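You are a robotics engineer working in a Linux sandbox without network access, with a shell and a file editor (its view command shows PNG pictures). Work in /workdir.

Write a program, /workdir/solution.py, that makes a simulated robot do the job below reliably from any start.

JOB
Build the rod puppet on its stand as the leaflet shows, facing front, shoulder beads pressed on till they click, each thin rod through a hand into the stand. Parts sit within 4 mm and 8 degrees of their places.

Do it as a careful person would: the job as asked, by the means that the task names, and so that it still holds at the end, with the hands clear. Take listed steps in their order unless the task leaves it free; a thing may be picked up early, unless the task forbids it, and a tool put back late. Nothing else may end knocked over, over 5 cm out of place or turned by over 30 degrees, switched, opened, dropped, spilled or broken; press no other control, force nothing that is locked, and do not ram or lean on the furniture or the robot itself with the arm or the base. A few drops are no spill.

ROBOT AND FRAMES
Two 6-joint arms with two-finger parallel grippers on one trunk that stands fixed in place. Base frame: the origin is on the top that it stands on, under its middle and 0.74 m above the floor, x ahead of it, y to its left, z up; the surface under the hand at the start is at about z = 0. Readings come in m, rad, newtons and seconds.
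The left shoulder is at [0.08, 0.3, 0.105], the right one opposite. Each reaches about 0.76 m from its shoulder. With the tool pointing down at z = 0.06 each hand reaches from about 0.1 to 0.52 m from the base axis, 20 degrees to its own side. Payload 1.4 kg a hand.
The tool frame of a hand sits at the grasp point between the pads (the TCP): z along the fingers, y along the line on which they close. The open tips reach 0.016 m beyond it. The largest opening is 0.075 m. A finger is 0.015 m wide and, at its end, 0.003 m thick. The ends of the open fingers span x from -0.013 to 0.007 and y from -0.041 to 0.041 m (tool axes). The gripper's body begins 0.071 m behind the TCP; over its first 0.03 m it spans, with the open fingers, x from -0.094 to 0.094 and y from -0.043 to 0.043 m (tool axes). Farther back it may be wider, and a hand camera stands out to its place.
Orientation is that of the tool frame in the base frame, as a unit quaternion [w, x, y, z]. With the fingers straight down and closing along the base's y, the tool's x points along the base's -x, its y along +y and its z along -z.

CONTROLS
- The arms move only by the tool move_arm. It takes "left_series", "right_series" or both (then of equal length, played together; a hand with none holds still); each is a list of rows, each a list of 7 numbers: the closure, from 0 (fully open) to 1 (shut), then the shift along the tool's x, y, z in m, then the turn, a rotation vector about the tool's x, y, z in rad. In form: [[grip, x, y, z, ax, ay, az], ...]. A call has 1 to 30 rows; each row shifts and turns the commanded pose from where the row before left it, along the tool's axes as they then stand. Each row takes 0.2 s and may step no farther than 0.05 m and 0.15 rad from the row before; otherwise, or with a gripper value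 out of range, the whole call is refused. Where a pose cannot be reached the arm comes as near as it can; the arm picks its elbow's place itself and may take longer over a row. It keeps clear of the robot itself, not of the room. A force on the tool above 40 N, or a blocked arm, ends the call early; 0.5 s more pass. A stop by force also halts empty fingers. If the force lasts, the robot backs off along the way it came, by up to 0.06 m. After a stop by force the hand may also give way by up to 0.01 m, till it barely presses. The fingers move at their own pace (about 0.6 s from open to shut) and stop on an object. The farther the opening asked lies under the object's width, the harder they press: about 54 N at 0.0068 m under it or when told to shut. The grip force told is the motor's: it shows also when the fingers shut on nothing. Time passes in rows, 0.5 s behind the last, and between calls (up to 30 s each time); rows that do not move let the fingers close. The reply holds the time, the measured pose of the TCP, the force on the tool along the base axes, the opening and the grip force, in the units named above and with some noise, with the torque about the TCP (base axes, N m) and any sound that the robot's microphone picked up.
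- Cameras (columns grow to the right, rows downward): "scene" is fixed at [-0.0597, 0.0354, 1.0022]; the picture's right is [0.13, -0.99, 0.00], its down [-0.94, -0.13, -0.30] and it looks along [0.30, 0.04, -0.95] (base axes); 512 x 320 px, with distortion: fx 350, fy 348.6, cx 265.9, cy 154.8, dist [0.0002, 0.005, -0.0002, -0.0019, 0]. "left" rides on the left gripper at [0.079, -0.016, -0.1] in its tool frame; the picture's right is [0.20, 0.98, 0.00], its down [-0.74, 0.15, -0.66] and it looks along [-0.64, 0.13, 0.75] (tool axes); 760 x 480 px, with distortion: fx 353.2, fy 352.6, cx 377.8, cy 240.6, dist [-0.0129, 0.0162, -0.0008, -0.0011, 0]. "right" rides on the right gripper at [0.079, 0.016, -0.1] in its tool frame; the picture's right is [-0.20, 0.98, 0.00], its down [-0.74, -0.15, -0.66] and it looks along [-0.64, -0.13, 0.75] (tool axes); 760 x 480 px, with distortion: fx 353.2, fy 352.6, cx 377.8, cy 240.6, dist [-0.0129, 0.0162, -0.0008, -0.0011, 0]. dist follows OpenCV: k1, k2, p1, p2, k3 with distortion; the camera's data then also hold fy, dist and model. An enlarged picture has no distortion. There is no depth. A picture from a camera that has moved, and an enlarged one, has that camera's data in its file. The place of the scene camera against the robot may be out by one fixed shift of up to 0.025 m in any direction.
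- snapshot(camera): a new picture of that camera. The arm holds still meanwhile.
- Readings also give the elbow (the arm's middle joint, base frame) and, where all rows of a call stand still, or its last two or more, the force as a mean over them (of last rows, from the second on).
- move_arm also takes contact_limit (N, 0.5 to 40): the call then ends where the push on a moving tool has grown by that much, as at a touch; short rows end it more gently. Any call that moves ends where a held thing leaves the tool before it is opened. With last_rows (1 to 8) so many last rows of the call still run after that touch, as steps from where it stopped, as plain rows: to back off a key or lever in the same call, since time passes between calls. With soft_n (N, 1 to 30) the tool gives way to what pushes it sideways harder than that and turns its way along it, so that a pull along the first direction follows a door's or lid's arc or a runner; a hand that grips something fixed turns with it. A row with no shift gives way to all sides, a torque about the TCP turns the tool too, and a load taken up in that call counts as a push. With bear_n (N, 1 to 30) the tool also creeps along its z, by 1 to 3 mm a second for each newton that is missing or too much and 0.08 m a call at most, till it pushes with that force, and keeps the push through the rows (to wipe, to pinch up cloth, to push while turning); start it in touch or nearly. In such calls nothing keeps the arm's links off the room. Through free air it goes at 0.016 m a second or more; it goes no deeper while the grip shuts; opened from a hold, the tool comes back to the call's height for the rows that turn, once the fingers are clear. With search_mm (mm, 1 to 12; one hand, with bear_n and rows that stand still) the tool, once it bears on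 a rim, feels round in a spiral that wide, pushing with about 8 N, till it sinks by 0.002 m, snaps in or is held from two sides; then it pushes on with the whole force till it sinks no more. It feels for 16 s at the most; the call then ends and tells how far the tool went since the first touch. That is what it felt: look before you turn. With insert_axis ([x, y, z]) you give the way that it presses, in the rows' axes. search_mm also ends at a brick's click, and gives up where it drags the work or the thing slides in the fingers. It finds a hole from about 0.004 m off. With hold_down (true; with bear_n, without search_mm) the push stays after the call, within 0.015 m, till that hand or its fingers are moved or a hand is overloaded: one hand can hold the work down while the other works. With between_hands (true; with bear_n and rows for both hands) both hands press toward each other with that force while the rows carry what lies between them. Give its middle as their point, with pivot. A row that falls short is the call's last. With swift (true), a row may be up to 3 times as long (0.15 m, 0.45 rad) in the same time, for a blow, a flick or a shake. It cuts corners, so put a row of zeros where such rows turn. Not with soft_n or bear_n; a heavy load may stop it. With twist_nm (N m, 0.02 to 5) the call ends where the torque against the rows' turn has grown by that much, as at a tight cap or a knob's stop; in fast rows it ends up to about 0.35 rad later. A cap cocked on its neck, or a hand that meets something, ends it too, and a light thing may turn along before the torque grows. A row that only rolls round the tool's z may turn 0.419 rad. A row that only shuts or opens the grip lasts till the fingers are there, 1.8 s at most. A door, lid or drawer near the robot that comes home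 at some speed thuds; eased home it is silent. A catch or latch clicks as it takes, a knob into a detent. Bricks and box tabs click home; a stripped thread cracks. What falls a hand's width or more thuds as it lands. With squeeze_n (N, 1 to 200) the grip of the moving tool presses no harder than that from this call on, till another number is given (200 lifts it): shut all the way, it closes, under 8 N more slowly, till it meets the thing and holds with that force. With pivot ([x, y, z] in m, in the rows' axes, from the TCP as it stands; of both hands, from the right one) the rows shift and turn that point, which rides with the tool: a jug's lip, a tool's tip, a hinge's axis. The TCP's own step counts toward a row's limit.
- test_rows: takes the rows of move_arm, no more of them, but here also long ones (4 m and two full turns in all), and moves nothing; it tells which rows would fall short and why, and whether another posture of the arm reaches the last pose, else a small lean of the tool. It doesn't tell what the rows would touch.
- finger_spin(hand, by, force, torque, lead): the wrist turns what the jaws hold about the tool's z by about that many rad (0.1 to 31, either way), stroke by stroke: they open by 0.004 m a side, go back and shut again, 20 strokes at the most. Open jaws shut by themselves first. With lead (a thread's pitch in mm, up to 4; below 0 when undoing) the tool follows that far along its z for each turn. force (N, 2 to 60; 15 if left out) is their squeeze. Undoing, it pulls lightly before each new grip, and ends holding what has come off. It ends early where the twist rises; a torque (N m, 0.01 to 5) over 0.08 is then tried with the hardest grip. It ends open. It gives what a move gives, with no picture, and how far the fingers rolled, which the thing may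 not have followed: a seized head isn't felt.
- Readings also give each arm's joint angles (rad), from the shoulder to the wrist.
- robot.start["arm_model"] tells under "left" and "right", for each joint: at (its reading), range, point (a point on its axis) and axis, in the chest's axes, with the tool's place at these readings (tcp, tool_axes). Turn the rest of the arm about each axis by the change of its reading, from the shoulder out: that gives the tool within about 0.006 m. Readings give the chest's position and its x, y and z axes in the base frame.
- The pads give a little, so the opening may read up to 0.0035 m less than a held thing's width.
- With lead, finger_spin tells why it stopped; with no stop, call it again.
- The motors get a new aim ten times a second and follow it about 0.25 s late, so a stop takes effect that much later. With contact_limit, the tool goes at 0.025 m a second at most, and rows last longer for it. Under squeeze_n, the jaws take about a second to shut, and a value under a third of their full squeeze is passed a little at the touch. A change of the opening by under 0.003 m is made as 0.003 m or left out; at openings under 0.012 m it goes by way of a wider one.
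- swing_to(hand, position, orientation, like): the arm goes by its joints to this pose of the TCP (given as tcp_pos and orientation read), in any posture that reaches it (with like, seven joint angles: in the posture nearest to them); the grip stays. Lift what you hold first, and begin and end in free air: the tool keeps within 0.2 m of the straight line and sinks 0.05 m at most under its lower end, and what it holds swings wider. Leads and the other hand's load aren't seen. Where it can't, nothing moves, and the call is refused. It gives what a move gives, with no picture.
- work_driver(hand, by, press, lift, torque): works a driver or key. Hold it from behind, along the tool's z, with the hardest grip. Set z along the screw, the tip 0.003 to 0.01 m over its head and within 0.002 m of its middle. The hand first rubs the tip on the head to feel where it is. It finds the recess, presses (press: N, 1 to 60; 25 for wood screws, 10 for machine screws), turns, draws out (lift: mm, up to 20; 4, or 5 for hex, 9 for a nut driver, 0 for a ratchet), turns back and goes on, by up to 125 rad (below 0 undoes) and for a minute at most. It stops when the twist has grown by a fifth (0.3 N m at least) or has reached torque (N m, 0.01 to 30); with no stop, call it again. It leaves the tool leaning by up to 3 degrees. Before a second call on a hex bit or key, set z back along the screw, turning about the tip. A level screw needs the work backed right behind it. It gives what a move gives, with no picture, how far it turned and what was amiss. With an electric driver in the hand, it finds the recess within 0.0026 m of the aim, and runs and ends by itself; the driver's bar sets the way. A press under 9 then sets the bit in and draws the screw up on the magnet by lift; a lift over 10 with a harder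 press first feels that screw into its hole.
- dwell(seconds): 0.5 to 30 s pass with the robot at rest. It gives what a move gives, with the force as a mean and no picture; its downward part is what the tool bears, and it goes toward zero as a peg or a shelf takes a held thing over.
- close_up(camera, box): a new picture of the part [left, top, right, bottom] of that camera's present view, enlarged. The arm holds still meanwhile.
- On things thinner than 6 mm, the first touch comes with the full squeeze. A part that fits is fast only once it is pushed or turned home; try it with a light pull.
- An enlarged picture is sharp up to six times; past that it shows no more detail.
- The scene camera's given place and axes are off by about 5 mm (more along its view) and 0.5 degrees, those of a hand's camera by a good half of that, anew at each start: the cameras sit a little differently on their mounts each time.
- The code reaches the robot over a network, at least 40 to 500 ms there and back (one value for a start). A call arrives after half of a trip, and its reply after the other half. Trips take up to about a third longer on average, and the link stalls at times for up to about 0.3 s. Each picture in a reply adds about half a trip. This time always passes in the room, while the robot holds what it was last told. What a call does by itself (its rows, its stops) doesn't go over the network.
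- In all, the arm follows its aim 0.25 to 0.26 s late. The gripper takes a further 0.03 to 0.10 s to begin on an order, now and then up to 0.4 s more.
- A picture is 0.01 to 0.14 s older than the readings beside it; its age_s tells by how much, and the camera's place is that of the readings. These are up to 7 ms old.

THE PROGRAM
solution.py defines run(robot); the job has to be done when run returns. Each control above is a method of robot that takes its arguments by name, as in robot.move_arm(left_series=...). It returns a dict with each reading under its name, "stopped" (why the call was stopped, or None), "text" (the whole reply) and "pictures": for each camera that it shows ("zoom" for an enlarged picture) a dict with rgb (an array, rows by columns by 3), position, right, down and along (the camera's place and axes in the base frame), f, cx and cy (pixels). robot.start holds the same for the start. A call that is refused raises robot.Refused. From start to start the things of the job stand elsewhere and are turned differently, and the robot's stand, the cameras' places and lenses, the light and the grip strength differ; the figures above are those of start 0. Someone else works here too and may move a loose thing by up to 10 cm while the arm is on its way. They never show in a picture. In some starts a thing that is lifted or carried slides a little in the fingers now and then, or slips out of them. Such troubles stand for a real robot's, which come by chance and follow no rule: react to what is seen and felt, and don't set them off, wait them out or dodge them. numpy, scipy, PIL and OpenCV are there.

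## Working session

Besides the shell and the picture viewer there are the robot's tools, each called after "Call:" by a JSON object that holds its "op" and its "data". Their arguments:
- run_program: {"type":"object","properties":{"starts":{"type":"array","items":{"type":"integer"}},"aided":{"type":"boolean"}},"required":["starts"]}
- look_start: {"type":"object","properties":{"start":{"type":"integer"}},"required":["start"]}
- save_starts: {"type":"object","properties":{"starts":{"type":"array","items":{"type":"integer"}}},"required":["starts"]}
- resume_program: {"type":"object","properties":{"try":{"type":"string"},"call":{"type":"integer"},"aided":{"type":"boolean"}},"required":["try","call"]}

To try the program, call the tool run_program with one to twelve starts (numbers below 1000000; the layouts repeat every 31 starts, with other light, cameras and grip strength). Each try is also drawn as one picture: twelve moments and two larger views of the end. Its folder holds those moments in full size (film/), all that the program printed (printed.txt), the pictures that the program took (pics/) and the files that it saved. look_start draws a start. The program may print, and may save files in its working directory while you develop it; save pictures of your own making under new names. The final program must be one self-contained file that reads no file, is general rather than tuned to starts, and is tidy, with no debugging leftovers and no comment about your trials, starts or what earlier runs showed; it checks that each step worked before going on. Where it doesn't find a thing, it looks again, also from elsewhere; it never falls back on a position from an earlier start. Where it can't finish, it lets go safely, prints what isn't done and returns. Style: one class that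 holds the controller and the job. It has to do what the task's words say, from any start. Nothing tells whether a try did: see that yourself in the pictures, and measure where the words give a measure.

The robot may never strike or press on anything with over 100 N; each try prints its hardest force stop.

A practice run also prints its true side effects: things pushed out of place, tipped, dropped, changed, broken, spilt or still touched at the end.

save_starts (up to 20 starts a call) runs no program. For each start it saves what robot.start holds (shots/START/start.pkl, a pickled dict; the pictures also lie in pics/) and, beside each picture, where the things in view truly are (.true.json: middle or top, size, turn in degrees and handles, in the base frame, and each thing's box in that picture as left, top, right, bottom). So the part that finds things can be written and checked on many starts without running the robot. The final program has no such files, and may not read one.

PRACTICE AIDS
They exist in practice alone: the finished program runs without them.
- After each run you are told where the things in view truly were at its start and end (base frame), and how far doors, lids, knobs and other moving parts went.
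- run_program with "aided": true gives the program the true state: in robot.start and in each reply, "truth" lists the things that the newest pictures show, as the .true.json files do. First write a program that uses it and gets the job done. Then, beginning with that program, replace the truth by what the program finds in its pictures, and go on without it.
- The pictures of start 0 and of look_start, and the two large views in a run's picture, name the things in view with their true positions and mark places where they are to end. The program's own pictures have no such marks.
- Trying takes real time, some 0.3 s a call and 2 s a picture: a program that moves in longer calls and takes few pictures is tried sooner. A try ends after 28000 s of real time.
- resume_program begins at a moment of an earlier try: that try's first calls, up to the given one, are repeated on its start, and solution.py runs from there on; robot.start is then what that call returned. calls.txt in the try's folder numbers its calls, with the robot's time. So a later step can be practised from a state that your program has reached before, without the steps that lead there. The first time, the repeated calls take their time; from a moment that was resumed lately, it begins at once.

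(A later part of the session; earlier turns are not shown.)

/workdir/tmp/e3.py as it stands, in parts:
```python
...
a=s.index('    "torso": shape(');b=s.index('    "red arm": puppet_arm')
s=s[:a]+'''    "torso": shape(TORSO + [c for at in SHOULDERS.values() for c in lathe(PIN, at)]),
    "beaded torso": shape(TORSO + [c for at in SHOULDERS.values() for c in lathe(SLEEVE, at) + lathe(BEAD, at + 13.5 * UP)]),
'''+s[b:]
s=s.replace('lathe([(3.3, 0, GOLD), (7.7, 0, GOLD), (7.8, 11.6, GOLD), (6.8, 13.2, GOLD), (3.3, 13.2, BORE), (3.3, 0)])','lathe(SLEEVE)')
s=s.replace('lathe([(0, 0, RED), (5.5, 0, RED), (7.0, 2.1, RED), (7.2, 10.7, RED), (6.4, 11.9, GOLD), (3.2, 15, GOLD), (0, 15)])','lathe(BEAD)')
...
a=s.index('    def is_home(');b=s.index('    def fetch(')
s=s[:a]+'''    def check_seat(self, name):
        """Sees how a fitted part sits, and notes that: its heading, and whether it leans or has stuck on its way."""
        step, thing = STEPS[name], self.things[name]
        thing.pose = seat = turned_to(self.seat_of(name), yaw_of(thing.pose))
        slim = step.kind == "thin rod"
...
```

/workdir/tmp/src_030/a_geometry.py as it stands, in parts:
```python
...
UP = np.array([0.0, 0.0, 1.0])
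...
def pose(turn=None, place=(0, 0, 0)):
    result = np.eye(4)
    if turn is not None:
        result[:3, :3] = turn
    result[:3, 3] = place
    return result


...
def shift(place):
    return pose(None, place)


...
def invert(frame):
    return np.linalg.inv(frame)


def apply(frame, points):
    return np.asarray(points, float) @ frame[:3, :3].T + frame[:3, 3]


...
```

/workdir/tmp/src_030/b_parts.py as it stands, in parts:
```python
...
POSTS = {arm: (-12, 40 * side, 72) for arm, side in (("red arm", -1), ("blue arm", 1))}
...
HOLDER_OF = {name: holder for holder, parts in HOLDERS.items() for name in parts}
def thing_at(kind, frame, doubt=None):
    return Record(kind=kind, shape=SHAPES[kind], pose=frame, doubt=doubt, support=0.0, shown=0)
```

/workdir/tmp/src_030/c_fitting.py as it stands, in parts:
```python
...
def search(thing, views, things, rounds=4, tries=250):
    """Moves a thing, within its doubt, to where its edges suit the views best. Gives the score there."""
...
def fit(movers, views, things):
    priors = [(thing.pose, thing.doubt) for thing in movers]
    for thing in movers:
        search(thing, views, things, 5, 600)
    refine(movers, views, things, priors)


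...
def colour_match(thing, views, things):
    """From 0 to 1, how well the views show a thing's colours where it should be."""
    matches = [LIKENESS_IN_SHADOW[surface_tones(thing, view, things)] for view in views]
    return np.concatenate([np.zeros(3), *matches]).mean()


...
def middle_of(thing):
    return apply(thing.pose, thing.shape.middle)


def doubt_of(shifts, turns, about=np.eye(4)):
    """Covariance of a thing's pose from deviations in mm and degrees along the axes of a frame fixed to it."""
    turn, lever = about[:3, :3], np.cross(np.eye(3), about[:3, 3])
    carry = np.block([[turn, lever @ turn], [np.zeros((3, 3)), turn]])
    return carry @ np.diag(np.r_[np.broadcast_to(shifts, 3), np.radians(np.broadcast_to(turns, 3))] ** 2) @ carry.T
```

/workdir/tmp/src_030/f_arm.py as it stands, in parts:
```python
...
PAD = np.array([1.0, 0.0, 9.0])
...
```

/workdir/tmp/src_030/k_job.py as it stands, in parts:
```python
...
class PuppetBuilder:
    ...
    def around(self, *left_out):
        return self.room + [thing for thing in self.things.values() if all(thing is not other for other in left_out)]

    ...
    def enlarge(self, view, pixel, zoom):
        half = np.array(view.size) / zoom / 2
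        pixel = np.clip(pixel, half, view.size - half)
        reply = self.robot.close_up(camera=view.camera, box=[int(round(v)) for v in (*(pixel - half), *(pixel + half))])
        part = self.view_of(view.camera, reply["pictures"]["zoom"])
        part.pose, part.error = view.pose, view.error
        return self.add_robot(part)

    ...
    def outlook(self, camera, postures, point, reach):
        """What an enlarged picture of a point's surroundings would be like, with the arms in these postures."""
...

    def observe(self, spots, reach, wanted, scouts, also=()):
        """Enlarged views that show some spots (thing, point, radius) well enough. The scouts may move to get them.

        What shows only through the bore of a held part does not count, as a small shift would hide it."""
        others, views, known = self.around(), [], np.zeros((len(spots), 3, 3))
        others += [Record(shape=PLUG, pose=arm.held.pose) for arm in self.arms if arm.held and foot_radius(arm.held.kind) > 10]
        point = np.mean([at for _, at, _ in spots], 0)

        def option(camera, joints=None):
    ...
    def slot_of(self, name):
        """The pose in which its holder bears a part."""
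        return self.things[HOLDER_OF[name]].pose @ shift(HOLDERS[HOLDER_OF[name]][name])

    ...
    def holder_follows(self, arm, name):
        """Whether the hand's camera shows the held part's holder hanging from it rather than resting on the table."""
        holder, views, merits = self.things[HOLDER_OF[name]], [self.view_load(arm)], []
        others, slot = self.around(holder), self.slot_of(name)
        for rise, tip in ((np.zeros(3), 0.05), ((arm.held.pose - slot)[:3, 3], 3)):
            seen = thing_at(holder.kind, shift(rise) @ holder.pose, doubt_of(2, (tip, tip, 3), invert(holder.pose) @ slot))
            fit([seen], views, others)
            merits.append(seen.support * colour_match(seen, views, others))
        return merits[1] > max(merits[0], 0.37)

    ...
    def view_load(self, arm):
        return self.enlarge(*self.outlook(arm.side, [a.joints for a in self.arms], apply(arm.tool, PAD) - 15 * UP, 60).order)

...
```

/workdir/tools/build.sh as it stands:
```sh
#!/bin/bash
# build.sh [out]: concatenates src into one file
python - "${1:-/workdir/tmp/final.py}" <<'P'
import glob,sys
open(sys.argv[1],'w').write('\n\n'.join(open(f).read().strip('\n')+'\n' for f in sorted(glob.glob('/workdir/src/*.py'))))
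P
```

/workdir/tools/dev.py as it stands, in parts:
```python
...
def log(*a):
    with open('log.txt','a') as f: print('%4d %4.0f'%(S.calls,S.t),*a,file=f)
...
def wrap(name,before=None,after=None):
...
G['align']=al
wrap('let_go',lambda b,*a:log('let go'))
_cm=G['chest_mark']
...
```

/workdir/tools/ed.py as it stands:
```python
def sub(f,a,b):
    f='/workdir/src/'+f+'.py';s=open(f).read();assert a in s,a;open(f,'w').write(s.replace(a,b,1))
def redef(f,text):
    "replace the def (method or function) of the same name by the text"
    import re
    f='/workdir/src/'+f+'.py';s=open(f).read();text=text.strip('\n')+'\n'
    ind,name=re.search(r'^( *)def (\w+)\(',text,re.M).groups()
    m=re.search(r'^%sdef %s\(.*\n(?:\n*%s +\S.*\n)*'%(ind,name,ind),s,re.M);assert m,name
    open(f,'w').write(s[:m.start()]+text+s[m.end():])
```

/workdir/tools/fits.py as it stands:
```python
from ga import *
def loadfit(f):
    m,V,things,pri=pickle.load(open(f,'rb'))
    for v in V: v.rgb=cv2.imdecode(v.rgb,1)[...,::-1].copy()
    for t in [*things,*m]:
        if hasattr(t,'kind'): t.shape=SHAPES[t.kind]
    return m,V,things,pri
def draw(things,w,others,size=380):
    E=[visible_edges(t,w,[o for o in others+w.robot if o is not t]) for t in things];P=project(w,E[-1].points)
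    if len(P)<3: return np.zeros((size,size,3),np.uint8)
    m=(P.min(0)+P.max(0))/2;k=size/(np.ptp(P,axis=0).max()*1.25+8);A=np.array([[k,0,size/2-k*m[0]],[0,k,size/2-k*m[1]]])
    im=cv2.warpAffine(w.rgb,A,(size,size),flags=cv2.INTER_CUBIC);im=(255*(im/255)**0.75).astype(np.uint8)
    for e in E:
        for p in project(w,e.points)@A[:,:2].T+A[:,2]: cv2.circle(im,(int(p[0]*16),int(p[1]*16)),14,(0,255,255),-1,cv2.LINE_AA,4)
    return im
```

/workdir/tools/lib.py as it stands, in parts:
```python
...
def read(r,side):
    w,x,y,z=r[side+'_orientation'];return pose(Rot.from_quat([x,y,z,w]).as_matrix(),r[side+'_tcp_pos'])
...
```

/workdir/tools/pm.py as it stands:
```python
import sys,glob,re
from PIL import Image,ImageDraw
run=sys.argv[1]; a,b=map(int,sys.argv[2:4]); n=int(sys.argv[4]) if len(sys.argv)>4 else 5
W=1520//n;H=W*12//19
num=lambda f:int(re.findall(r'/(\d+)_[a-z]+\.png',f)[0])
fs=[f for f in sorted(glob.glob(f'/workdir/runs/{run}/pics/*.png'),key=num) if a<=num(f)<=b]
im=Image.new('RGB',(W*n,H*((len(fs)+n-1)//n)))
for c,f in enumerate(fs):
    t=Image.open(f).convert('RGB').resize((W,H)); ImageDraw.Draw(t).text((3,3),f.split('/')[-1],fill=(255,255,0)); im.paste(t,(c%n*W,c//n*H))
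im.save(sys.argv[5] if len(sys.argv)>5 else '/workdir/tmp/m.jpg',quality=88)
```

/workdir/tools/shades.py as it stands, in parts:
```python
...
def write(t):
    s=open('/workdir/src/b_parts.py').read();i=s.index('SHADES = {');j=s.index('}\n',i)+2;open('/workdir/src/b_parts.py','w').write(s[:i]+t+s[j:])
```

View /workdir/tmp/m.jpg

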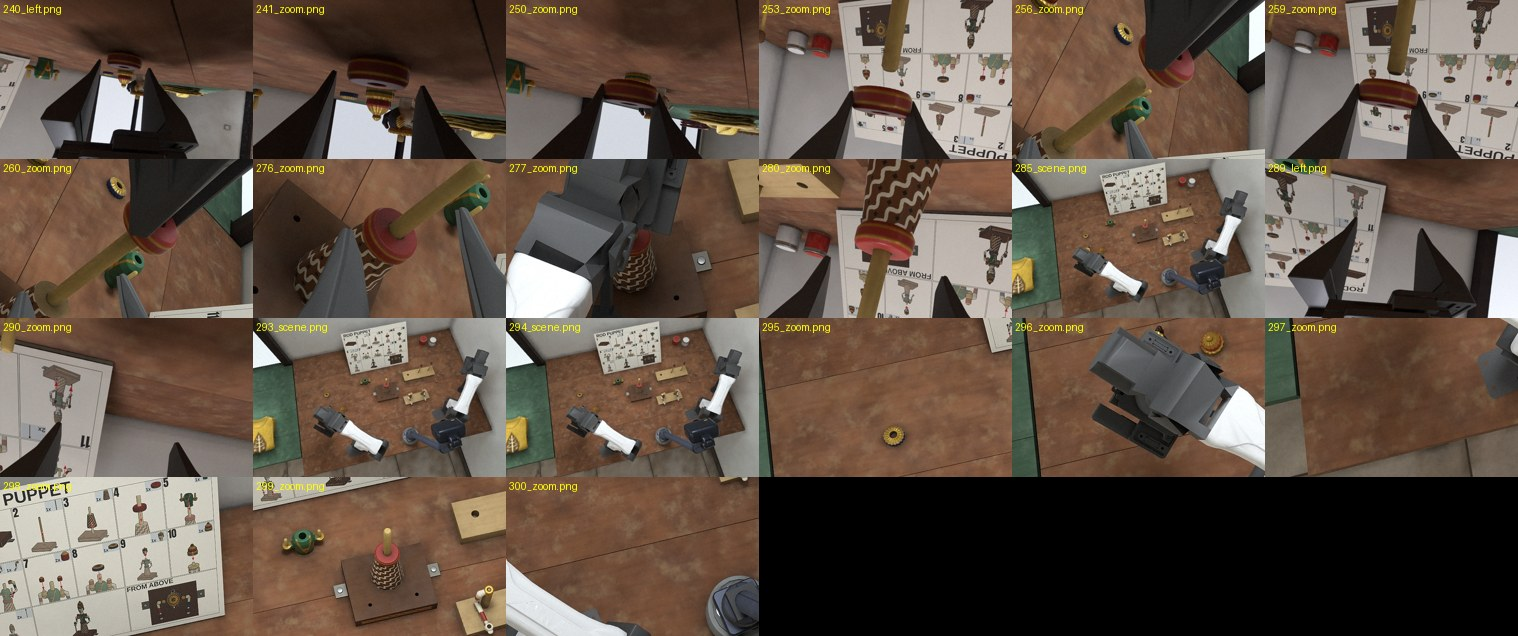

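```bash
cd /workdir && grep -H -E "SETBACK|ERROR|FORGET" runs/02[67]_*/log.txt | cut -c6-170 | head -70
```

```text
026_start146/log.txt: 422  723 SETBACK plan Setback no arm can take the second bead
026_start146/log.txt: 423  723 SETBACK plan Setback no arm can take the second bead
026_start146/log.txt: 424  723 SETBACK plan Setback no arm can take the second bead
026_start43/log.txt: 357  623 SETBACK pick Setback the left arm was stopped
026_start48/log.txt: 373  614 SETBACK plan Setback no arm can take the first bead
026_start48/log.txt: 377  635 SETBACK pick Setback the left arm was stopped
026_start51/log.txt: 549 1016 FORGET head
026_start54/log.txt: 130  299 SETBACK measure Setback the main rod is not seen
026_start54/log.txt: 134  304 SETBACK measure Setback the main rod is not seen
026_start54/log.txt: 138  309 SETBACK measure Setback the main rod is not seen
026_start54/log.txt: 583 1264 SETBACK pick NoWay the right arm finds no clear way
026_start54/log.txt: 585 1283 SETBACK pick NoWay the right arm finds no clear way
026_start54/log.txt: 587 1302 SETBACK pick NoWay the right arm finds no clear way
026_start54/log.txt: 589 1322 SETBACK pick NoWay the right arm finds no clear way
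026_start54/log.txt: 591 1342 SETBACK pick NoWay the right arm finds no clear way
026_start54/log.txt: 593 1362 SETBACK pick NoWay the right arm finds no clear way
026_start54/log.txt: 595 1382 SETBACK pick NoWay the right arm finds no clear way
026_start54/log.txt: 597 1401 SETBACK pick NoWay the right arm finds no clear way
026_start54/log.txt: 599 1421 SETBACK pick NoWay the right arm finds no clear way
026_start54/log.txt: 601 1448 SETBACK pick NoWay the right arm finds no clear way
026_start54/log.txt: 603 1473 SETBACK pick NoWay the right arm finds no clear way
026_start54/log.txt: 605 1499 SETBACK pick NoWay the right arm finds no clear way
026_start54/log.txt: 605 1499 ERROR [('build', 2374), ('persist', 2359), ('add_part', 2328), ('fetch', 2314), ('pick', 1995), ('travel', 1457)] NoWay('the right arm 
026_start57/log.txt: 587  963 FORGET head
026_start73/log.txt: 421  729 SETBACK pick Setback the left arm was stopped
026_start73/log.txt: 511  873 SETBACK pick Missing the bead is not where it was
026_start73/log.txt: 511  873 FORGET bead
026_start76/log.txt: 124  216 SETBACK pick Missing the skirt is not where it was
026_start76/log.txt: 124  216 FORGET skirt
027_start63/log.txt: 572 1231 FORGET crown
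027_start63/log.txt: 592 1239 SETBACK plan Setback no arm can take the crown
027_start63/log.txt: 593 1239 SETBACK plan Setback no arm can take the crown
027_start63/log.txt: 599 1275 SETBACK pick NoWay the left arm does not reach that far
027_start63/log.txt: 602 1285 SETBACK plan Setback no arm can take the crown
027_start63/log.txt: 603 1285 SETBACK plan Setback no arm can take the crown
027_start63/log.txt: 604 1285 SETBACK plan Setback no arm can take the crown
027_start63/log.txt: 605 1285 SETBACK plan Setback no arm can take the crown
027_start63/log.txt: 606 1285 SETBACK plan Setback no arm can take the crown
027_start63/log.txt: 607 1285 SETBACK plan Setback no arm can take the crown
027_start63/log.txt: 608 1285 SETBACK plan Setback no arm can take the crown
027_start63/log.txt: 608 1285 ERROR [('build', 2381), ('persist', 2366), ('add_part', 2335), ('fetch', 2318), ('plan', 1914), ('cheapest', 1967)] Setback('no arm can
027_start64/log.txt: 482  837 SETBACK pick Missing the bead is not where it was
027_start64/log.txt: 482  837 FORGET bead
027_start66/log.txt: 221  468 SETBACK pick Missing the torso is not where it was
027_start66/log.txt: 221  468 FORGET torso
027_start68/log.txt: 382  718 SETBACK pick Missing the bead is not where it was
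027_start68/log.txt: 382  718 FORGET bead
027_start71/log.txt: 216  400 SETBACK pick Missing the sash is not where it was
027_start71/log.txt: 216  400 FORGET sash
027_start71/log.txt: 445  786 SETBACK check_seat Missing the blue arm does not sit in its place
027_start71/log.txt: 445  786 FORGET blue arm
027_start71/log.txt: 451  804 FORGET arm holder
027_start71/log.txt: 465  832 SETBACK check_seat Missing the blue arm does not sit in its place
027_start71/log.txt: 465  832 FORGET blue arm
027_start71/log.txt:1287 3683 SETBACK persist Setback not found: arm holder
027_start71/log.txt:1287 3683 ERROR [('build', 2381), ('persist', 2366), ('add_part', 2335), ('fetch', 2315), ('take_stock', 1831), ('seek', 1772)] Setback('not foun
027_start85/log.txt: 609 1132 SETBACK pick NoWay the right arm finds no clear way
027_start85/log.txt: 611 1157 SETBACK pick NoWay the right arm finds no clear way
027_start87/log.txt: 115  263 FORGET skirt
```

```bash
cd /workdir && grep -n -A12 "STEP a blue arm" runs/027_start71/log.txt | cut -c1-170; ls runs/027_start71/fits | grep blue | tr '\n' ' '; cat tools/stt.py; cat tools/ga.py; grep -n "def view_load" -A3 src/k_job.py
```

```text
203: 379  655 === STEP a blue arm cpu 94
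204- 385  673 plan blue arm right tilt -42 w15 cost 17.2 at(391 -425 73)  
205- 390  682   fit r blue arm s72/240 d(-0.2 0.0 0.1) r(-0.0 -0.2 -0.3)
206- 394  686   fit r blue arm s73/255 d(-0.4 0.2 0.1) r(-0.0 0.0 -0.4)
207- 398  691 picked op 14.3 off (1.0 -0.0 -0.6)
208- 402  696   fit r blue arm s51/260 d(0.2 -0.0 0.5) r(-0.2 1.1 2.9)
209- 402  696   fit r blue arm s52/260 d(1.0 0.0 0.6) r(-0.3 1.4 2.6)
210- 408  713   align left (7.5 -1.1 -6.0)
211- 408  713   fit rl torso s34/385 d(0.8 0.3 -0.2) r(-1.9 -0.6 0.5)
212- 408  713   fit rl torso s33/381 d(0.4 -0.4 -0.5) r(-0.7 -1.1 -0.2) blue arm s38/461 d(3.2 -1.4 -1.7) r(0.7 0.5 3.8)
213- 408  713   fit rl torso s33/374 d(0.3 -0.0 -0.5) r(-0.7 -1.1 -0.7) blue arm s39/461 d(3.0 -1.0 -1.6) r(0.0 0.9 3.8)
214- 408  713   fit rl torso s33/381 d(0.5 -0.2 -0.5) r(-0.8 -1.1 -0.5) blue arm s39/461 d(2.7 -2.2 -1.9) r(1.0 0.9 4.7)
215- 408  713  measured (1.1 -6.0 13.1) tilt (0.4 1.1) (-1.2 0.7)
0390_bluearm.pkl 0394_bluearm.pkl 0402_bluearm.pkl 0408_bluearm.pkl 0416_bluearm.pkl 0433_bluearm.pkl 0436_bluearm.pkl 0445_bluearm.pkl 0455_bluearm.pkl 0457_bluearm.pkl 0465_bluearm.pkl from ga import *
def state(f):
    d,_=pickle.load(open('/workdir/runs/'+f+'.pkl','rb'));b=PuppetBuilder.__new__(PuppetBuilder);vars(b).update(d)
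    for t in b.things.values(): t.shape=SHAPES[t.kind]
    for a in b.arms: a.daring=getattr(a,"daring",0);a.attempts=a.stops=0;b.lifted=set()
    b.last_seen={};fixup(b);return b
def fixup(b):
    l,r=(a.turret.pose[:3,3] for a in b.arms);P=pose(swing((0,1,0),l-r),(l+r)/2)@shift((-60,0,0))
    n=len(getattr(b,'body',[0]));b.body=[Record(shape=f,pose=P) for f in(MAST,PLATES)];b.room=b.body+b.room[n:]
def tilt(T): return np.degrees(np.arcsin(T[2,0]))
def plays(r): return pickle.load(open('/workdir/runs/'+r+'/plays.pkl','rb'))
np.set_printoptions(precision=2,suppress=True,linewidth=170)
from ds import *
import glob,os,time
G=load_src([os.path.basename(f)[:-3] for f in sorted(glob.glob('/workdir/src/*.py'))]);globals().update({k:v for k,v in G.items() if k[:2]!='__'})
np.set_printoptions(precision=2,suppress=True,linewidth=160)
788:    def view_load(self, arm):
789-        return self.enlarge(*self.outlook(arm.side, [a.joints for a in self.arms], apply(arm.tool, PAD) - 15 * UP, 60).order)
790-
791-    def carry(self, arm, frame, height, pace=5.0, learning=0.3):
```

```bash
cd /workdir/tools && cat > tjam.py <<'P'
from fits import *
from stt import *
def merits(holder,slot,held,views,others):
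    out=[]
    for rise, tip in ((np.zeros(3), 0.05), ((held - slot)[:3, 3], 3)):
        seen = thing_at(holder.kind, shift(rise) @ holder.pose, doubt_of(2, (tip, tip, 3), invert(holder.pose) @ slot))
        fit([seen], views, others)
        out.append((round(seen.support,2),seen.shown,round(colour_match(seen, views, others),2)))
    return out
m,V,things,pri=loadfit('../runs/027_start71/fits/0402_bluearm.pkl')
h=[t for t in things if getattr(t,'kind','')=='arm holder'][0]
print(merits(h,h.pose@shift(POSTS['blue arm']),m[0].pose,V,[t for t in things if t is not h]))
cv2.imwrite('../tmp/m.jpg',V[0].rgb[...,::-1])
P
OPENBLAS_NUM_THREADS=1 python tjam.py
```

```text
[(np.float64(0.23), 123, np.float64(0.91)), (np.float64(0.68), 133, np.float64(0.88))]
```

View /workdir/tmp/m.jpg

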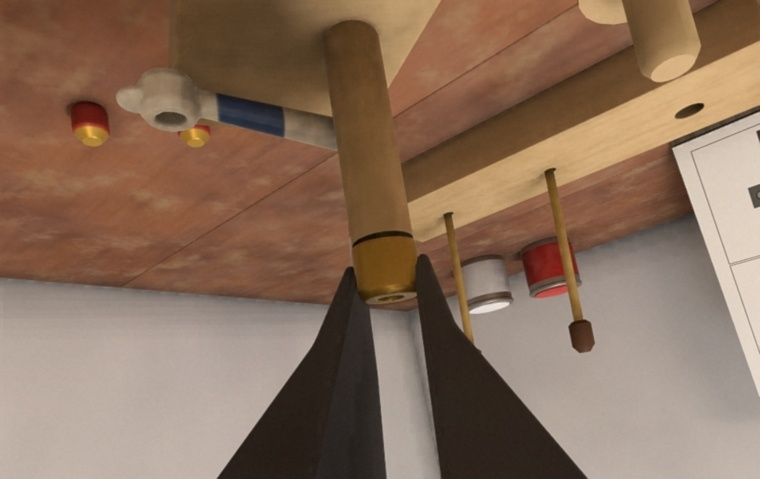

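```bash
cd /workdir/tools && cat > /tmp/e1.py <<'P'
from ed import *
sub('k_job','''        """Whether the hand's camera shows the held part's holder hanging from it rather than resting on the table."""
        holder, views, merits = self.things[HOLDER_OF[name]], [self.view_load(arm)], []
        others, slot = self.around(holder), self.slot_of(name)
''','''        """Whether the cameras show the held part's holder hanging from it rather than resting on the table."""
        holder, slot, merits = self.things[HOLDER_OF[name]], self.slot_of(name), []
        views, others = [self.view_load(arm), self.view_from("scene", middle_of(holder), 150)], self.around(holder)
''')
sub('k_job','''            merits.append(seen.support * colour_match(seen, views, others))
        return merits[1]''','''            merits.append(seen.support * colour_match(seen, views, others) * min(seen.shown / 110, 1))
        return merits[1]''')
sub('k_job','''        return self.enlarge(*self.outlook(arm.side, [a.joints for a in self.arms], apply(arm.tool, PAD) - 15 * UP, 60).order)
''','''        return self.view_from(arm.side, apply(arm.tool, PAD) - 15 * UP, 60)
''')
sub('k_job','''    def observe(self, spots''','''    def view_from(self, camera, point, reach):
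        return self.enlarge(*self.outlook(camera, [arm.joints for arm in self.arms], point, reach).order)

    def observe(self, spots''')
P
PYTHONPATH=. python /tmp/e1.py && python undef.py; cd ..; diff -r src tmp/src_030; grep -H "slipped out" runs/0*/log.txt | cut -c6-150; grep -H -i "thud" runs/0*/log.txt | cut -c6-150 | head -30; cat tmp/exp_drops.py
```

```text
self attrs unknown set() lines 2469 longest 150
diff -r src/k_job.py tmp/src_030/k_job.py
338,340d337
<     def view_from(self, camera, point, reach):
<         return self.enlarge(*self.outlook(camera, [arm.joints for arm in self.arms], point, reach).order)
< 
748,750c745,747
<         """Whether the cameras show the held part's holder hanging from it rather than resting on the table."""
<         holder, slot, merits = self.things[HOLDER_OF[name]], self.slot_of(name), []
<         views, others = [self.view_load(arm), self.view_from("scene", middle_of(holder), 150)], self.around(holder)
---
>         """Whether the hand's camera shows the held part's holder hanging from it rather than resting on the table."""
>         holder, views, merits = self.things[HOLDER_OF[name]], [self.view_load(arm)], []
>         others, slot = self.around(holder), self.slot_of(name)
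754c751
<             merits.append(seen.support * colour_match(seen, views, others) * min(seen.shown / 110, 1))
---
>             merits.append(seen.support * colour_match(seen, views, others))
792c789
<         return self.view_from(arm.side, apply(arm.tool, PAD) - 15 * UP, 60)
---
>         return self.enlarge(*self.outlook(arm.side, [a.joints for a in self.arms], apply(arm.tool, PAD) - 15 * UP, 60).order)
025_start1/log.txt: 616 1219 TEXT heard: thud
025_start2/log.txt: 243  492 TEXT heard: thud
027_start63/log.txt: 572 1231 TEXT heard: thud
027_start71/log.txt: 425  747 TEXT heard: thud
028_start1/log.txt: 206  470 TEXT heard: thud
028_start1/log.txt: 297  654 TEXT heard: thud
028_start1/log.txt: 651 1379 TEXT heard: thud
028_start10/log.txt: 488  870 TEXT heard: thud
028_start10/log.txt: 742 1350 TEXT heard: thud
028_start11/log.txt: 132  270 TEXT heard: thud
028_start11/log.txt: 733 1322 TEXT heard: thud
028_start2/log.txt: 123  271 TEXT heard: thud
028_start2/log.txt: 639 1274 TEXT heard: thud
028_start3/log.txt: 472  913 TEXT heard: thud
028_start4/log.txt: 140  278 TEXT heard: thud
028_start4/log.txt: 646 1120 TEXT heard: thud
028_start4/log.txt: 765 1354 TEXT heard: thud
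028_start5/log.txt: 645 1101 TEXT heard: thud
028_start6/log.txt: 214  411 TEXT heard: thud
028_start6/log.txt: 309  567 TEXT heard: thud
028_start7/log.txt: 140  274 TEXT heard: thud
028_start8/log.txt: 289  485 TEXT heard: thud
028_start8/log.txt: 460  817 TEXT heard: thud
028_start9/log.txt: 571  960 TEXT heard: thud
028_start9/log.txt: 660 1092 TEXT heard: thud
import os
K=int(os.getcwd().split('start')[1].split('_')[0])
FAULTS={0:{'skirt':'tip','collar':'high','head':'tip','crown':'high'},1:{'sash':'high','torso':'high','head':'high','crown':'tip'},2:{'skirt':'high','torso':'tip','head':'high','crown':'tip'},
3:{'main rod':'lift','second bead':'high','head':'tip','crown':'high'},4:{'skirt':'high','first bead':'lift','head':'high','crown':'high','first thin rod':'lift'},5:{'skirt':'tip','collar':'tip','head':'high','crown':'tip'},
6:{'sash':'high','torso':'high','first bead':'tip','head':'high','second thin rod':'high'},7:{'skirt':'high','red arm':'lift','head':'tip','crown':'tip'},8:{'torso':'high','blue arm':'high','crown':'high'},
9:{'collar':'high','head':'high','crown':'high','first thin rod':'high'},10:{'skirt':'tip','second bead':'high','head':'tip','crown':'high'},11:{'skirt':'high','torso':'lift','head':'high','crown':'tip','second thin rod':'lift'}}
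def inject(F):
    def drop(arm):
        c=arm.closure;log('INJECT drop');b.open_to(arm,min(arm.width+14,75));b.open_to(arm,0)
    _m=PuppetBuilder.mount
    def mount(s,arm,name):
        how=F.pop(name,None)
        if how: log('INJECT',name,how)
        if how=='lift': drop(arm)
        if how=='high':
            for _ in range(500):
                q=arm.joints+s.chance.normal(size=6)*[.05,.1,.3,.2,.15,.15];d=(tool_at(arm,q)-arm.tool)[:3,3]
                if 60<d[2]<160 and length(d[:2])<60 and joint_room(q)>0.05 and arm_clearance(arm,q[None],75,s.obstacles(arm),20)>15:
                    s.travel(arm,q);break
            drop(arm)
        if how=='back': return s.put_back(arm)
        if how in('tip','mid'):
            th=arm.held;done=False
            for spot in s.free_spots('crown'):
                for yaw in np.radians(np.arange(0,360,30)):
                    fr=shift(35*UP)@spot@upright(0,0,yaw)@pose(rotation(unit(s.chance.normal(size=3)*[1,1,0])*(0.9 if how=='tip' else 0.3)))
                    q=joints_for(arm,fr@invert(arm.grip))
                    if s.free_room([spot[:2,3]])[0]>50 and joint_room(q)>0.1 and arm_clearance(arm,q[None],75,s.obstacles(arm),20)>15:
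                        s.travel(arm,q);done=True;break
                if done: break
            drop(arm)
        if how=='over':
            _e=s.engage
            def eng(*a):
                del s.engage;drop(arm);s.check_grip(arm)
            s.engage=eng
        return _m(s,arm,name)
    PuppetBuilder.mount=mount
try:
    b.look_around()
    if K in FAULTS: inject(FAULTS[K])
    b.build();b.clear_hands();b.robot.snapshot(camera='scene');print('done');log('END',report(b,True))
except Exception as e:
    log('ERROR',[(f.name,f.lineno) for f in traceback.extract_tb(e.__traceback__)],repr(e));print(b.built[-1:],repr(e))
pickle.dump(S.plays,open('plays.pkl','wb'));pickle.dump(S.truths,open('truths.pkl','wb'))
```

```bash
cd /workdir && cat > tools/seq.py <<'P'
import sys,glob,re
for d in sorted(glob.glob(f'/workdir/runs/{sys.argv[1]}_start*')):
    fs=sorted((int(m[1]),m[2]) for f in glob.glob(d+'/pics/*.png') if (m:=re.search(r'/(\d+)_([a-z]+)\.png',f)))
    s=''.join((' %d:'%n if k=='scene' else {'zoom':'.','left':'L','right':'R'}[k]) for n,k in fs if n>55)
    print(d.split('/')[-1],re.sub(r'\.{3,}',lambda m:str(len(m[0])),s).replace('L.','l').replace('R.','r'))
P
python tools/seq.py 030; cat src/a_geometry.py | head -60; cat src/f_arm.py
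```

```text
030_start102 Rrr 73:rR11 137:rR16 234:rR8 285:rR10 342:rR10 387:ll 409:rR11 461:rR8 505:rR10rR3 581:rR8 628:lL9 674:rR10 720:rR13 789:rR21
030_start112 llRl 80:rR11 134:rR10 205:rR9 260:rR8 311:rR11 357:rr 385:rR22 477:rR10 524:rR11 573:rR8 616:rR9 658:rR10 700:rR13 759:rR23
030_start129 RRLLRll 87:rR11 149:lL10 219:rR8 271:lL11 330:lL9 369:rR9 407:rR8 458:rR11 507:rR8 548:lL10 596:rR10 639:rR13 712:rR24
030_start138 RRll 76:rR29 216:llll 246:lL15 339:lL8 390:lL8 438:lL10 483:lL12 537:rR8 585:rR10 631:lL8 672:lL9 718:lL10 763:rR15 836:rR23
030_start150 Rlll 79:rR11 133:lL8 204:lL8 255:lL9 308:lL10 353:lL10 402:lL24 515:rR11 563:lL8 604:llll 633:lL8 676:lL15 737:ll. 761:ll. 789:ll. 815:ll. 841:lL12 909:rR25
030_start208 Rr 69:rR13 136:lL10 206:rR9 257:lL8 308:rR12 359:rR14 419: 420: 421:rrrr 451:rR9 499:rR12rR3 571:lL8 615:lL9 657:lL10 699:rR15 763:rR25
030_start27 Rl 68:rR11 126:lL10 199:lL8 248:lL8 297:lL10 341:rR10 387: 388: 389:rrrr 420:lL10 477:rR12 526:lL10 575:lL12 629:lL10 675:rR14 742:rR24lL14
030_start29 R 63:rR13 133:rR10 201:rR8 247:rR8 295:rR9 334:rr 361:rR9 399:rR8 440:rR10rR3 506:rR8 543:llll 572:rR10 617:rR10 657:rR13 716:rR24
030_start30 RR 67:rR11 125:lL12 232:lL9 285:l 293: 294:11LRlrR9 366:lL10 413:rR13 467:rR11 524:rR12 573:lL10 622:lL8 664:lL10 707:rR15 781:rR23
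030_start78 Rl 69:rR12 131:lL11 206:lL9 255:llll 286:lL9 335:lL9 383:rR11 432:rR10 483:rR12 534:lL9 577:rR10 624:lL11 668:rR14 734:rR29
030_start83  60:rR11 130:rR10 229:rR7 278:lL8 329:rR9 375:rR15 442:rR8 494:rR10rr. 565:rR10 619:rR9 668:rR10lL3 741:rR16 817:rR20rR14
"""Builds the rod puppet. Lengths are in mm and angles in rad; a pose is a 4 x 4 matrix."""
import contextlib
import functools
import itertools
from types import SimpleNamespace as Record

import cv2
import numpy as np
from scipy import ndimage
from scipy.optimize import least_squares
from scipy.spatial import ConvexHull
from scipy.spatial.transform import Rotation

UP = np.array([0.0, 0.0, 1.0])


# ---------------------------------------------------------------- poses and cameras

def pose(turn=None, place=(0, 0, 0)):
    result = np.eye(4)
    if turn is not None:
        result[:3, :3] = turn
    result[:3, 3] = place
    return result


def rotation(vector):
    return Rotation.from_rotvec(vector).as_matrix()


def shift(place):
    return pose(None, place)


def upright(x, y, yaw, z=0.0):
    return pose(rotation(UP * yaw), (x, y, z))


def yaw_of(frame):
    return np.arctan2(frame[1, 0], frame[0, 0])


def is_upright(frame):
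    return frame[2, 2] > 0.95


def invert(frame):
    return np.linalg.inv(frame)


def apply(frame, points):
    return np.asarray(points, float) @ frame[:3, :3].T + frame[:3, 3]


def apply_each(frames, points):
    return points @ frames[:, :3, :3].transpose(0, 2, 1) + frames[:, None, :3, 3]


def to_step(frame):
    """A pose as its shift and its rotation vector."""
# ---------------------------------------------------------------- the arms

# Joints, as counted here: azimuth, shoulder, elbow, wrist pitch, wrist yaw, roll.
SIDES = {"left": 1, "right": -1}
JOINT_LOW = np.array([-2.5, -1.53, 0.45, -1.53, -1.53, -2.05])
JOINT_HIGH = np.array([2.5, 2.05, 3.0, 1.53, 1.53, 2.05])
UPPER_ARM, FOREARM, FOREARM_BEND, WRIST = 264.0, 252.24, 0.24017, 74.3
WRIST_TO_TOOL = np.array([44.0, 0.0, 166.0])
STIFFNESS = np.array([80, 80, 80, 10, 10, 10]) * 1e3
FRICTION = np.array([2.8, 8.5, 0.2, 10.2, 9.0, 6.8]) * 1e-3
LOAD_FRICTION = np.array([0, 1.33, 2.5, 6.0, 8.0, 0]) * 1e-3
SAG = np.array([0, 0.5, 0.65, 1.0, 11.0, 0]) * 1e-3
STOPPING_ERROR = np.array([1.4, 1.8, 2.4, 3.0, 2.2, 2.2]) * 1e-3
WIDEST = 75.0
FINGERTIP = np.array([6.5, 1.5, 16.0])
PAD = np.array([1.0, 0.0, 9.0])
# Sections through a finger: z, least x, thickness. Its edge on the camera's side is at x = 7.5.
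FINGER = np.array([(16, -6, 3.4), (-10, -28, 7.2), (-17, -35, 8.5), (-41, -62, 18), (-56, -95, 24), (-68, -95, 24)])


def arm_base(side):
    return np.array([60.0, 300.0 * SIDES[side], 105.0])


def joint_turn(angles, axis, then=(0, 0, 0)):
    """Poses that turn by the angles about x, y or z and then step along the turned axes."""
    frames = np.tile(np.eye(4), (*np.shape(angles), 1, 1))
    i, j = (axis + 1) % 3, (axis + 2) % 3
    frames[..., i, i] = frames[..., j, j] = np.cos(angles)
    frames[..., j, i], frames[..., i, j] = np.sin(angles), -np.sin(angles)
    frames[..., :3, 3] = frames[..., :3, :3] @ np.asarray(then, float)
    return frames


def link_frames(side, joints):
    """Frames at the elbow, at the forearm's end, at the wrist's middle and at the tool."""
    q = np.moveaxis(joints, -1, 0)
    elbow = shift(arm_base(side)) @ joint_turn(q[0], 2, (20, 0, 0)) @ joint_turn(q[1], 1, UPPER_ARM * UP)
    forearm = elbow @ joint_turn(q[2] - FOREARM_BEND, 1, FOREARM * UP)
    wrist = forearm @ joint_turn(q[3] + FOREARM_BEND, 1, WRIST * UP)
    return elbow, forearm, wrist, wrist @ joint_turn(-q[4], 0) @ joint_turn(q[5], 2, WRIST_TO_TOOL)


def solve_joints(side, tools):
    """The joint angles for tool poses; not a number where they are out of reach."""
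    wrist = tools[..., :3, 3] - tools[..., :3, :3] @ WRIST_TO_TOOL - arm_base(side)
    azimuth = np.arctan2(wrist[..., 1], wrist[..., 0])
    turn = joint_turn(-azimuth, 2) @ tools
    slant = np.arctan2(turn[..., 0, 2], turn[..., 2, 2]) % (2 * np.pi)
    out, up = length(wrist[..., :2]) - 20 - WRIST * np.sin(slant), wrist[..., 2] - WRIST * np.cos(slant)
    with np.errstate(invalid="ignore"):
        bend = np.arccos((out ** 2 + up ** 2 - UPPER_ARM ** 2 - FOREARM ** 2) / (2 * UPPER_ARM * FOREARM))
    shoulder = np.arctan2(out, up) - np.arctan2(FOREARM * np.sin(bend), UPPER_ARM + FOREARM * np.cos(bend))
    return np.stack([azimuth, shoulder, bend + FOREARM_BEND, slant - shoulder - bend - FOREARM_BEND,
                     np.arcsin(np.clip(turn[..., 1, 2], -1, 1)), np.arctan2(turn[..., 1, 0], turn[..., 1, 1])], -1)


def joint_room(joints):
    """How far the tightest joint is from its limit."""
    return np.nan_to_num(np.minimum(joints - JOINT_LOW, JOINT_HIGH - joints), nan=-1).min(-1)


def tool_at(arm, joints):
    """Where the tool truly is, on the table's map, when the joints read so."""
    return arm.footing @ link_frames(arm.side, joints + arm.offsets)[3]


def joints_for(arm, tools):
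    return solve_joints(arm.side, invert(arm.footing) @ tools) - arm.offsets


def point_slopes(arm, joints, point):
    """How a point of the tool shifts and turns, along the map's axes, as each joint turns: a column to a joint."""
    frames = tool_at(arm, joints + 1e-5 * np.eye(7, 6)) @ shift(point)
    turns = Rotation.from_matrix(frames[:6, :3, :3] @ frames[6, :3, :3].T).as_rotvec()
    return np.c_[frames[:6, :3, 3] - frames[6, :3, 3], turns].T / 1e-5


def joint_lags(arm, joints):
    """How far each joint's command must lead it: in the mean, and more than that in the direction of its motion."""
    frames = link_frames(arm.side, joints + 1e-5 * np.eye(7, 6))
    energy = 2 * frames[0][:, 2, 3] + frames[1][:, 2, 3] + 1.3 * (frames[3] @ [-40, 0, -120, 1])[:, 2]
    load = (energy[6] - energy[:6]) * 1e3
    return arm.bias - SAG * load, FRICTION + LOAD_FRICTION * np.abs(load)


def sparing_change(arm, change, point):
    """A change of the joints that does much the same for a point of the tool, but leaves some of them stuck."""
    slopes = point_slopes(arm, arm.joints + change, point) * np.c_[[1, 1, 0.5, 60, 60, 40]]
    sets = np.array(list(itertools.product([0, 1], repeat=6)))
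    options = np.linalg.pinv(slopes * sets[:, None]) @ slopes @ change
    errors = length((options - change) @ slopes.T) ** 2 + sets @ (length(slopes.T) * STOPPING_ERROR) ** 2
    return options[errors.argmin()]


def calibrate(arm):
    """Fits an arm's footing, joint offsets and camera mount to its located views. Gives the weighted errors."""
    spread = np.r_[15, 15, 4, np.full(3, 0.02), np.full(6, 0.05), np.full(3, arm.mount_spread), np.full(3, 0.006)]
    joints, unseen, weights = (np.array(column) for column in zip(*(
        (s.joints, invert(s.pose), np.linalg.cholesky(np.linalg.inv(s.doubt + doubt_of(0.4, 0.12))).T) for s in arm.sightings)))

    def errors(values):
        arm.calibration, actual, foot = values, values * spread, shift(arm_base(arm.side) * [1, 1, 0])
        arm.footing = foot @ from_step(actual[:6]) @ invert(foot)
        arm.offsets, arm.mount = actual[6:12], arm.given_mount @ from_step(actual[12:])
        gaps = unseen @ tool_at(arm, joints) @ arm.mount
        gaps = np.c_[gaps[:, :3, 3], Rotation.from_matrix(gaps[:, :3, :3]).as_rotvec()]
        return np.r_[(weights @ gaps[..., None]).ravel(), values]

    return errors(least_squares(errors, arm.calibration, loss="soft_l1", f_scale=2, ftol=1e-4).x)


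def find_fingertips(views, mount, opening):
    """The camera's mount, shifted so that the open fingers' tips lie where its views show them, or None."""
    view = Record(**{**vars(views[0]), "pose": mount})
    tips = np.array([(FINGERTIP + [0, opening / 2, 0]) * [1, side, 1] for side in (-1, 1)])
    found = []
    for tip in tips:
        ahead = unit(project(view, tip) - project(view, tip - 10 * UP))
        steps = np.arange(-40, 40, 0.25)
        grid = project(view, tip) + steps[:, None, None] * ahead + steps[:, None] * ahead[::-1] * [1, -1]
        redness = np.percentile([sample(v.rgb, grid).astype(float) @ [1, 0, -1] for v in views], 75, axis=0)
        blobs = ndimage.label(redness < (np.percentile(redness[:40], 8) + np.median(redness[-100:])) / 2)[0]
        rows, columns = np.nonzero(blobs == 1 + np.bincount(blobs[0], minlength=2)[1:].argmax())
        if not len(rows):
            return None
        found.append(grid[rows.max(), int(round(columns[rows > rows.max() - 10].mean()))])

    def errors(offset):
        view.pose = shift(offset) @ mount
        return (project(view, tips) - found).ravel()

    result = least_squares(errors, np.zeros(3))
    return shift(result.x) @ mount if np.abs(result.fun).max() < 2.5 and length(result.x) < 14 else None
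```

```bash
cd /workdir && python tools/pm.py 030_start138 86 212 6
```

```text
(no output)
```

View /workdir/tmp/m.jpg

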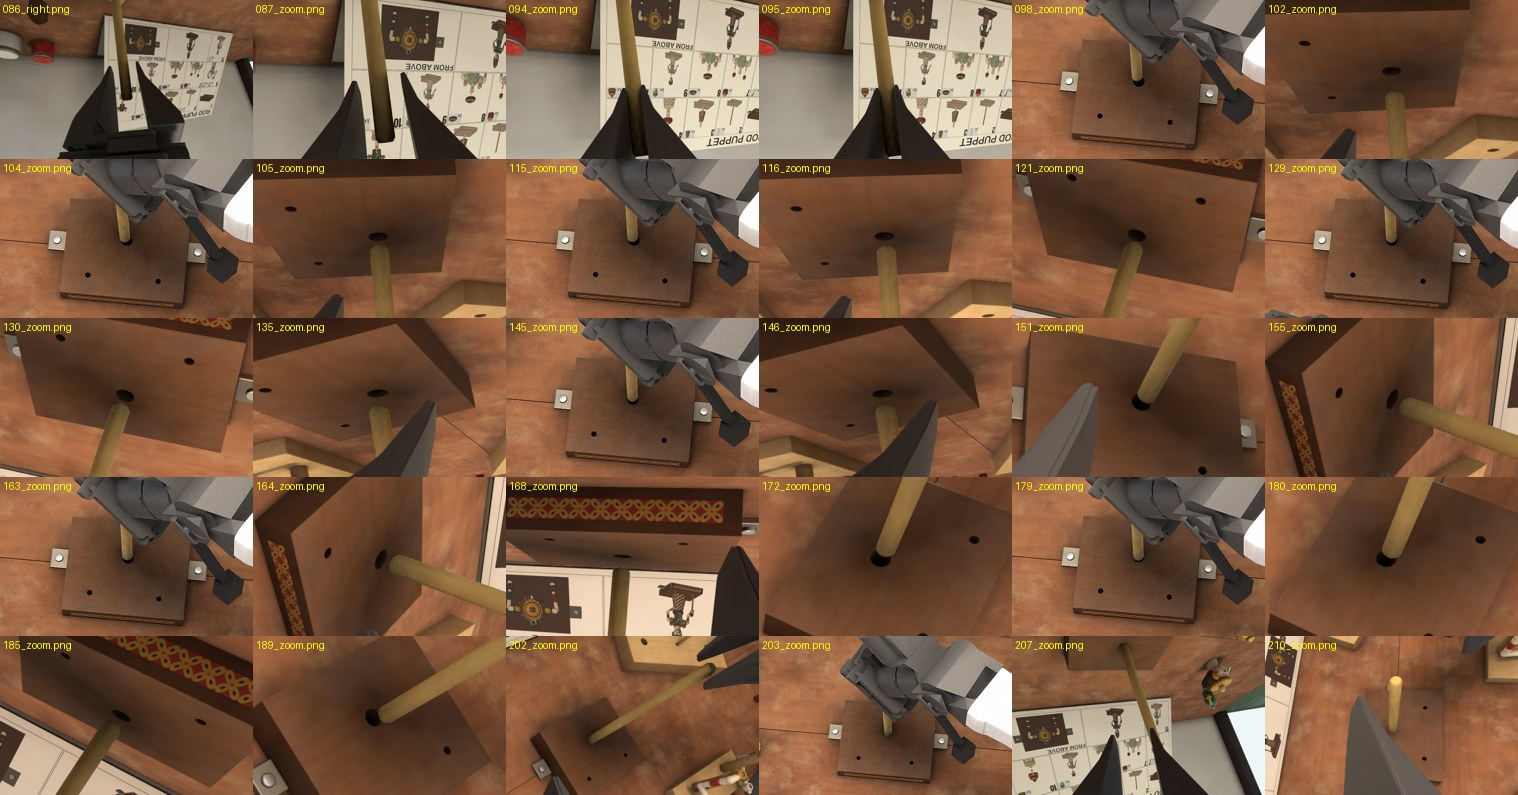

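```bash
cd /workdir && cp solution.py tmp/final_030.py && printf "import sys;sys.path.insert(0,'/workdir/tools')\nfrom dev import run\n" > solution.py && ls tmp/exp.py 2>/dev/null; python - <<'P'
s=open('/workdir/tools/dev.py').read()
if "wrap('recover'" not in s:
    s=s.replace("wrap('let_go',lambda","wrap('recover',lambda b,e:log('RECOVER',type(e).__name__,e));wrap('holder_follows',None,lambda r,*a:log('follows',r))\nwrap('let_go',lambda")
    open('/workdir/tools/dev.py','w').write(s)
P
cd tools && sed -n 1,60p mock.py; df -h /workdir | tail -1
```

```text
"kinematic mock of the whole job on recombined layouts: mock.py first last"
from stt import *
L=pickle.load(open('/workdir/tmp/layouts.pkl','rb'))
G['joint_lags']=lambda arm,j:(np.zeros(6),np.zeros(6))
class Mock(PuppetBuilder):
    def note(s,x): s.o+=' '+x
    def play(s,arm,P,slack=0): arm.joints=arm.command=np.array(P[-1]);s.correct(arm,np.zeros(3))
    def regain(s,*a): pass
    def open_to(s,arm,o): arm.closure=float(np.clip(1-o/75,0,1));arm.opening=o or arm.width-1.5
    def inspect(s,*a): pass
    def snapshot(s,a): pass
    def look_at_load(s,a): pass
    def holder_follows(s,*a): pass
    def forget(s,t): raise SystemError
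    def take_stock(s): s.park()
    def enlarge(s,view,pixel,zoom):
        half=np.array(view.size)/zoom/2
        return Record(**{**vars(view),"f":view.f*zoom,"centre":(view.centre-pixel+half)*zoom})
    def know(s,spots,V): return sum((np.array([edge_knowledge(t,v,s.around(),a,r) for t,a,r in spots]) for v in V),np.zeros((len(spots),3,3)))
    def measure(s,arm,name,mouth,depth,wanted):
        parent,thing=s.things[name],arm.held
        path=joints_for(arm,np.array([shift(-d*UP)@arm.tool for d in np.linspace(0,depth+HOVER,4)]))
        swept=[p for j in path[joint_room(path)>-0.5] for p in arm_things(arm,j,WIDEST)]
        spots=[(parent,apply(parent.pose,mouth),18),(thing,thing.pose[:3,3],foot_radius(thing.kind)+16)]
        v=vagueness(s.know(spots,s.observe(spots,55,wanted,[s.other(arm)],swept)))
        if v>max(1.3*wanted,1.0): s.note('vague%.1f'%v)
        if v>3.5: raise Setback('not seen')
        return parent.pose@shift(mouth)
    def press(s,arm,frame,depth): s.carry(arm,frame,-depth);s.clicked=True;s.note("lev%.1f"%pressing_costs(arm,arm.tool[None])[0]);return True
    def check_seat(s,name):
        t=s.things[name];t.pose=turned_to(s.seat_of(name),yaw_of(t.pose))
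    def plan(s,n):
        p=PuppetBuilder.plan(s,n);s.note('%s%d:%.0f%s'%(p.arm.side[0],round(tilt(p.grip.tool)),p.cost,'T' if p.turn else 'M' if p.spot is not None else ''));return p
    def recover(s,e): s.note('['+str(e).replace('the ','')[:22]+']');PuppetBuilder.recover(s,e)
def make(seed):
    R=np.random.default_rng(seed);K=list(L)
    a=K[R.integers(len(K))] if R.random()<.75 else R.choice([5,9,21,23,16])
    b=state(L[a]['run']+'/state_a_main_rod');b.__class__=Mock
    old=b.things['stand'].pose;S=shift((*R.normal(0,12,2),0))@old
    for t in b.room[2:]+[b.things['stand']]: t.pose=S@invert(old)@t.pose
    T=b.things;b.things={'stand':T['stand']}
    def gap(t):
        P=apply(t.pose,thing_balls(t))
        return [min(gap_to_shape(o.shape,apply(invert(o.pose),P)).min() for o in O) for O in(b.body+[x.turret for x in b.arms],b.room[2:]+list(b.things.values()))]
    for n in [*HOLDERS,*LOOSE_PARTS]:
        t=T[n]
        for _ in range(500):
            m=n if n in HOLDERS or 'bead' in n else LOOSE_PARTS[R.integers(6)]
            t.pose=S@L[K[R.integers(len(K))]]['things'][m]@upright(*R.normal(0,5 if n in HOLDERS else 20,2),0 if n in HOLDERS else R.uniform(0,6.28));t.pose[2,3]=0
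            d=min(length(t.pose[:2,3]-x.turret.pose[:2,3]) for x in b.arms);g=gap(t)
            if d<555 and g[0]>7 and g[1]>(15 if n in HOLDERS else 25): break
        b.things[n]=t;b.things.update(contents(t,b.stored))
    for x in b.arms: x.joints=x.command=x.rest;x.tool=tool_at(x,x.joints);x.bias=np.zeros(6);x.shunned=[]
    b.layout=a;return b
def go(b,seed):
    t0=time.time();b.o='';ps=b.persist
    def p(f,*a):
        b.o+='|'+(a[0].replace(' ','')[:9] if a else '');return ps(f,*a)
    b.persist=p;r='ok'
    try: b.build()
/dev/vda        252G   41G   42G  50% /
```

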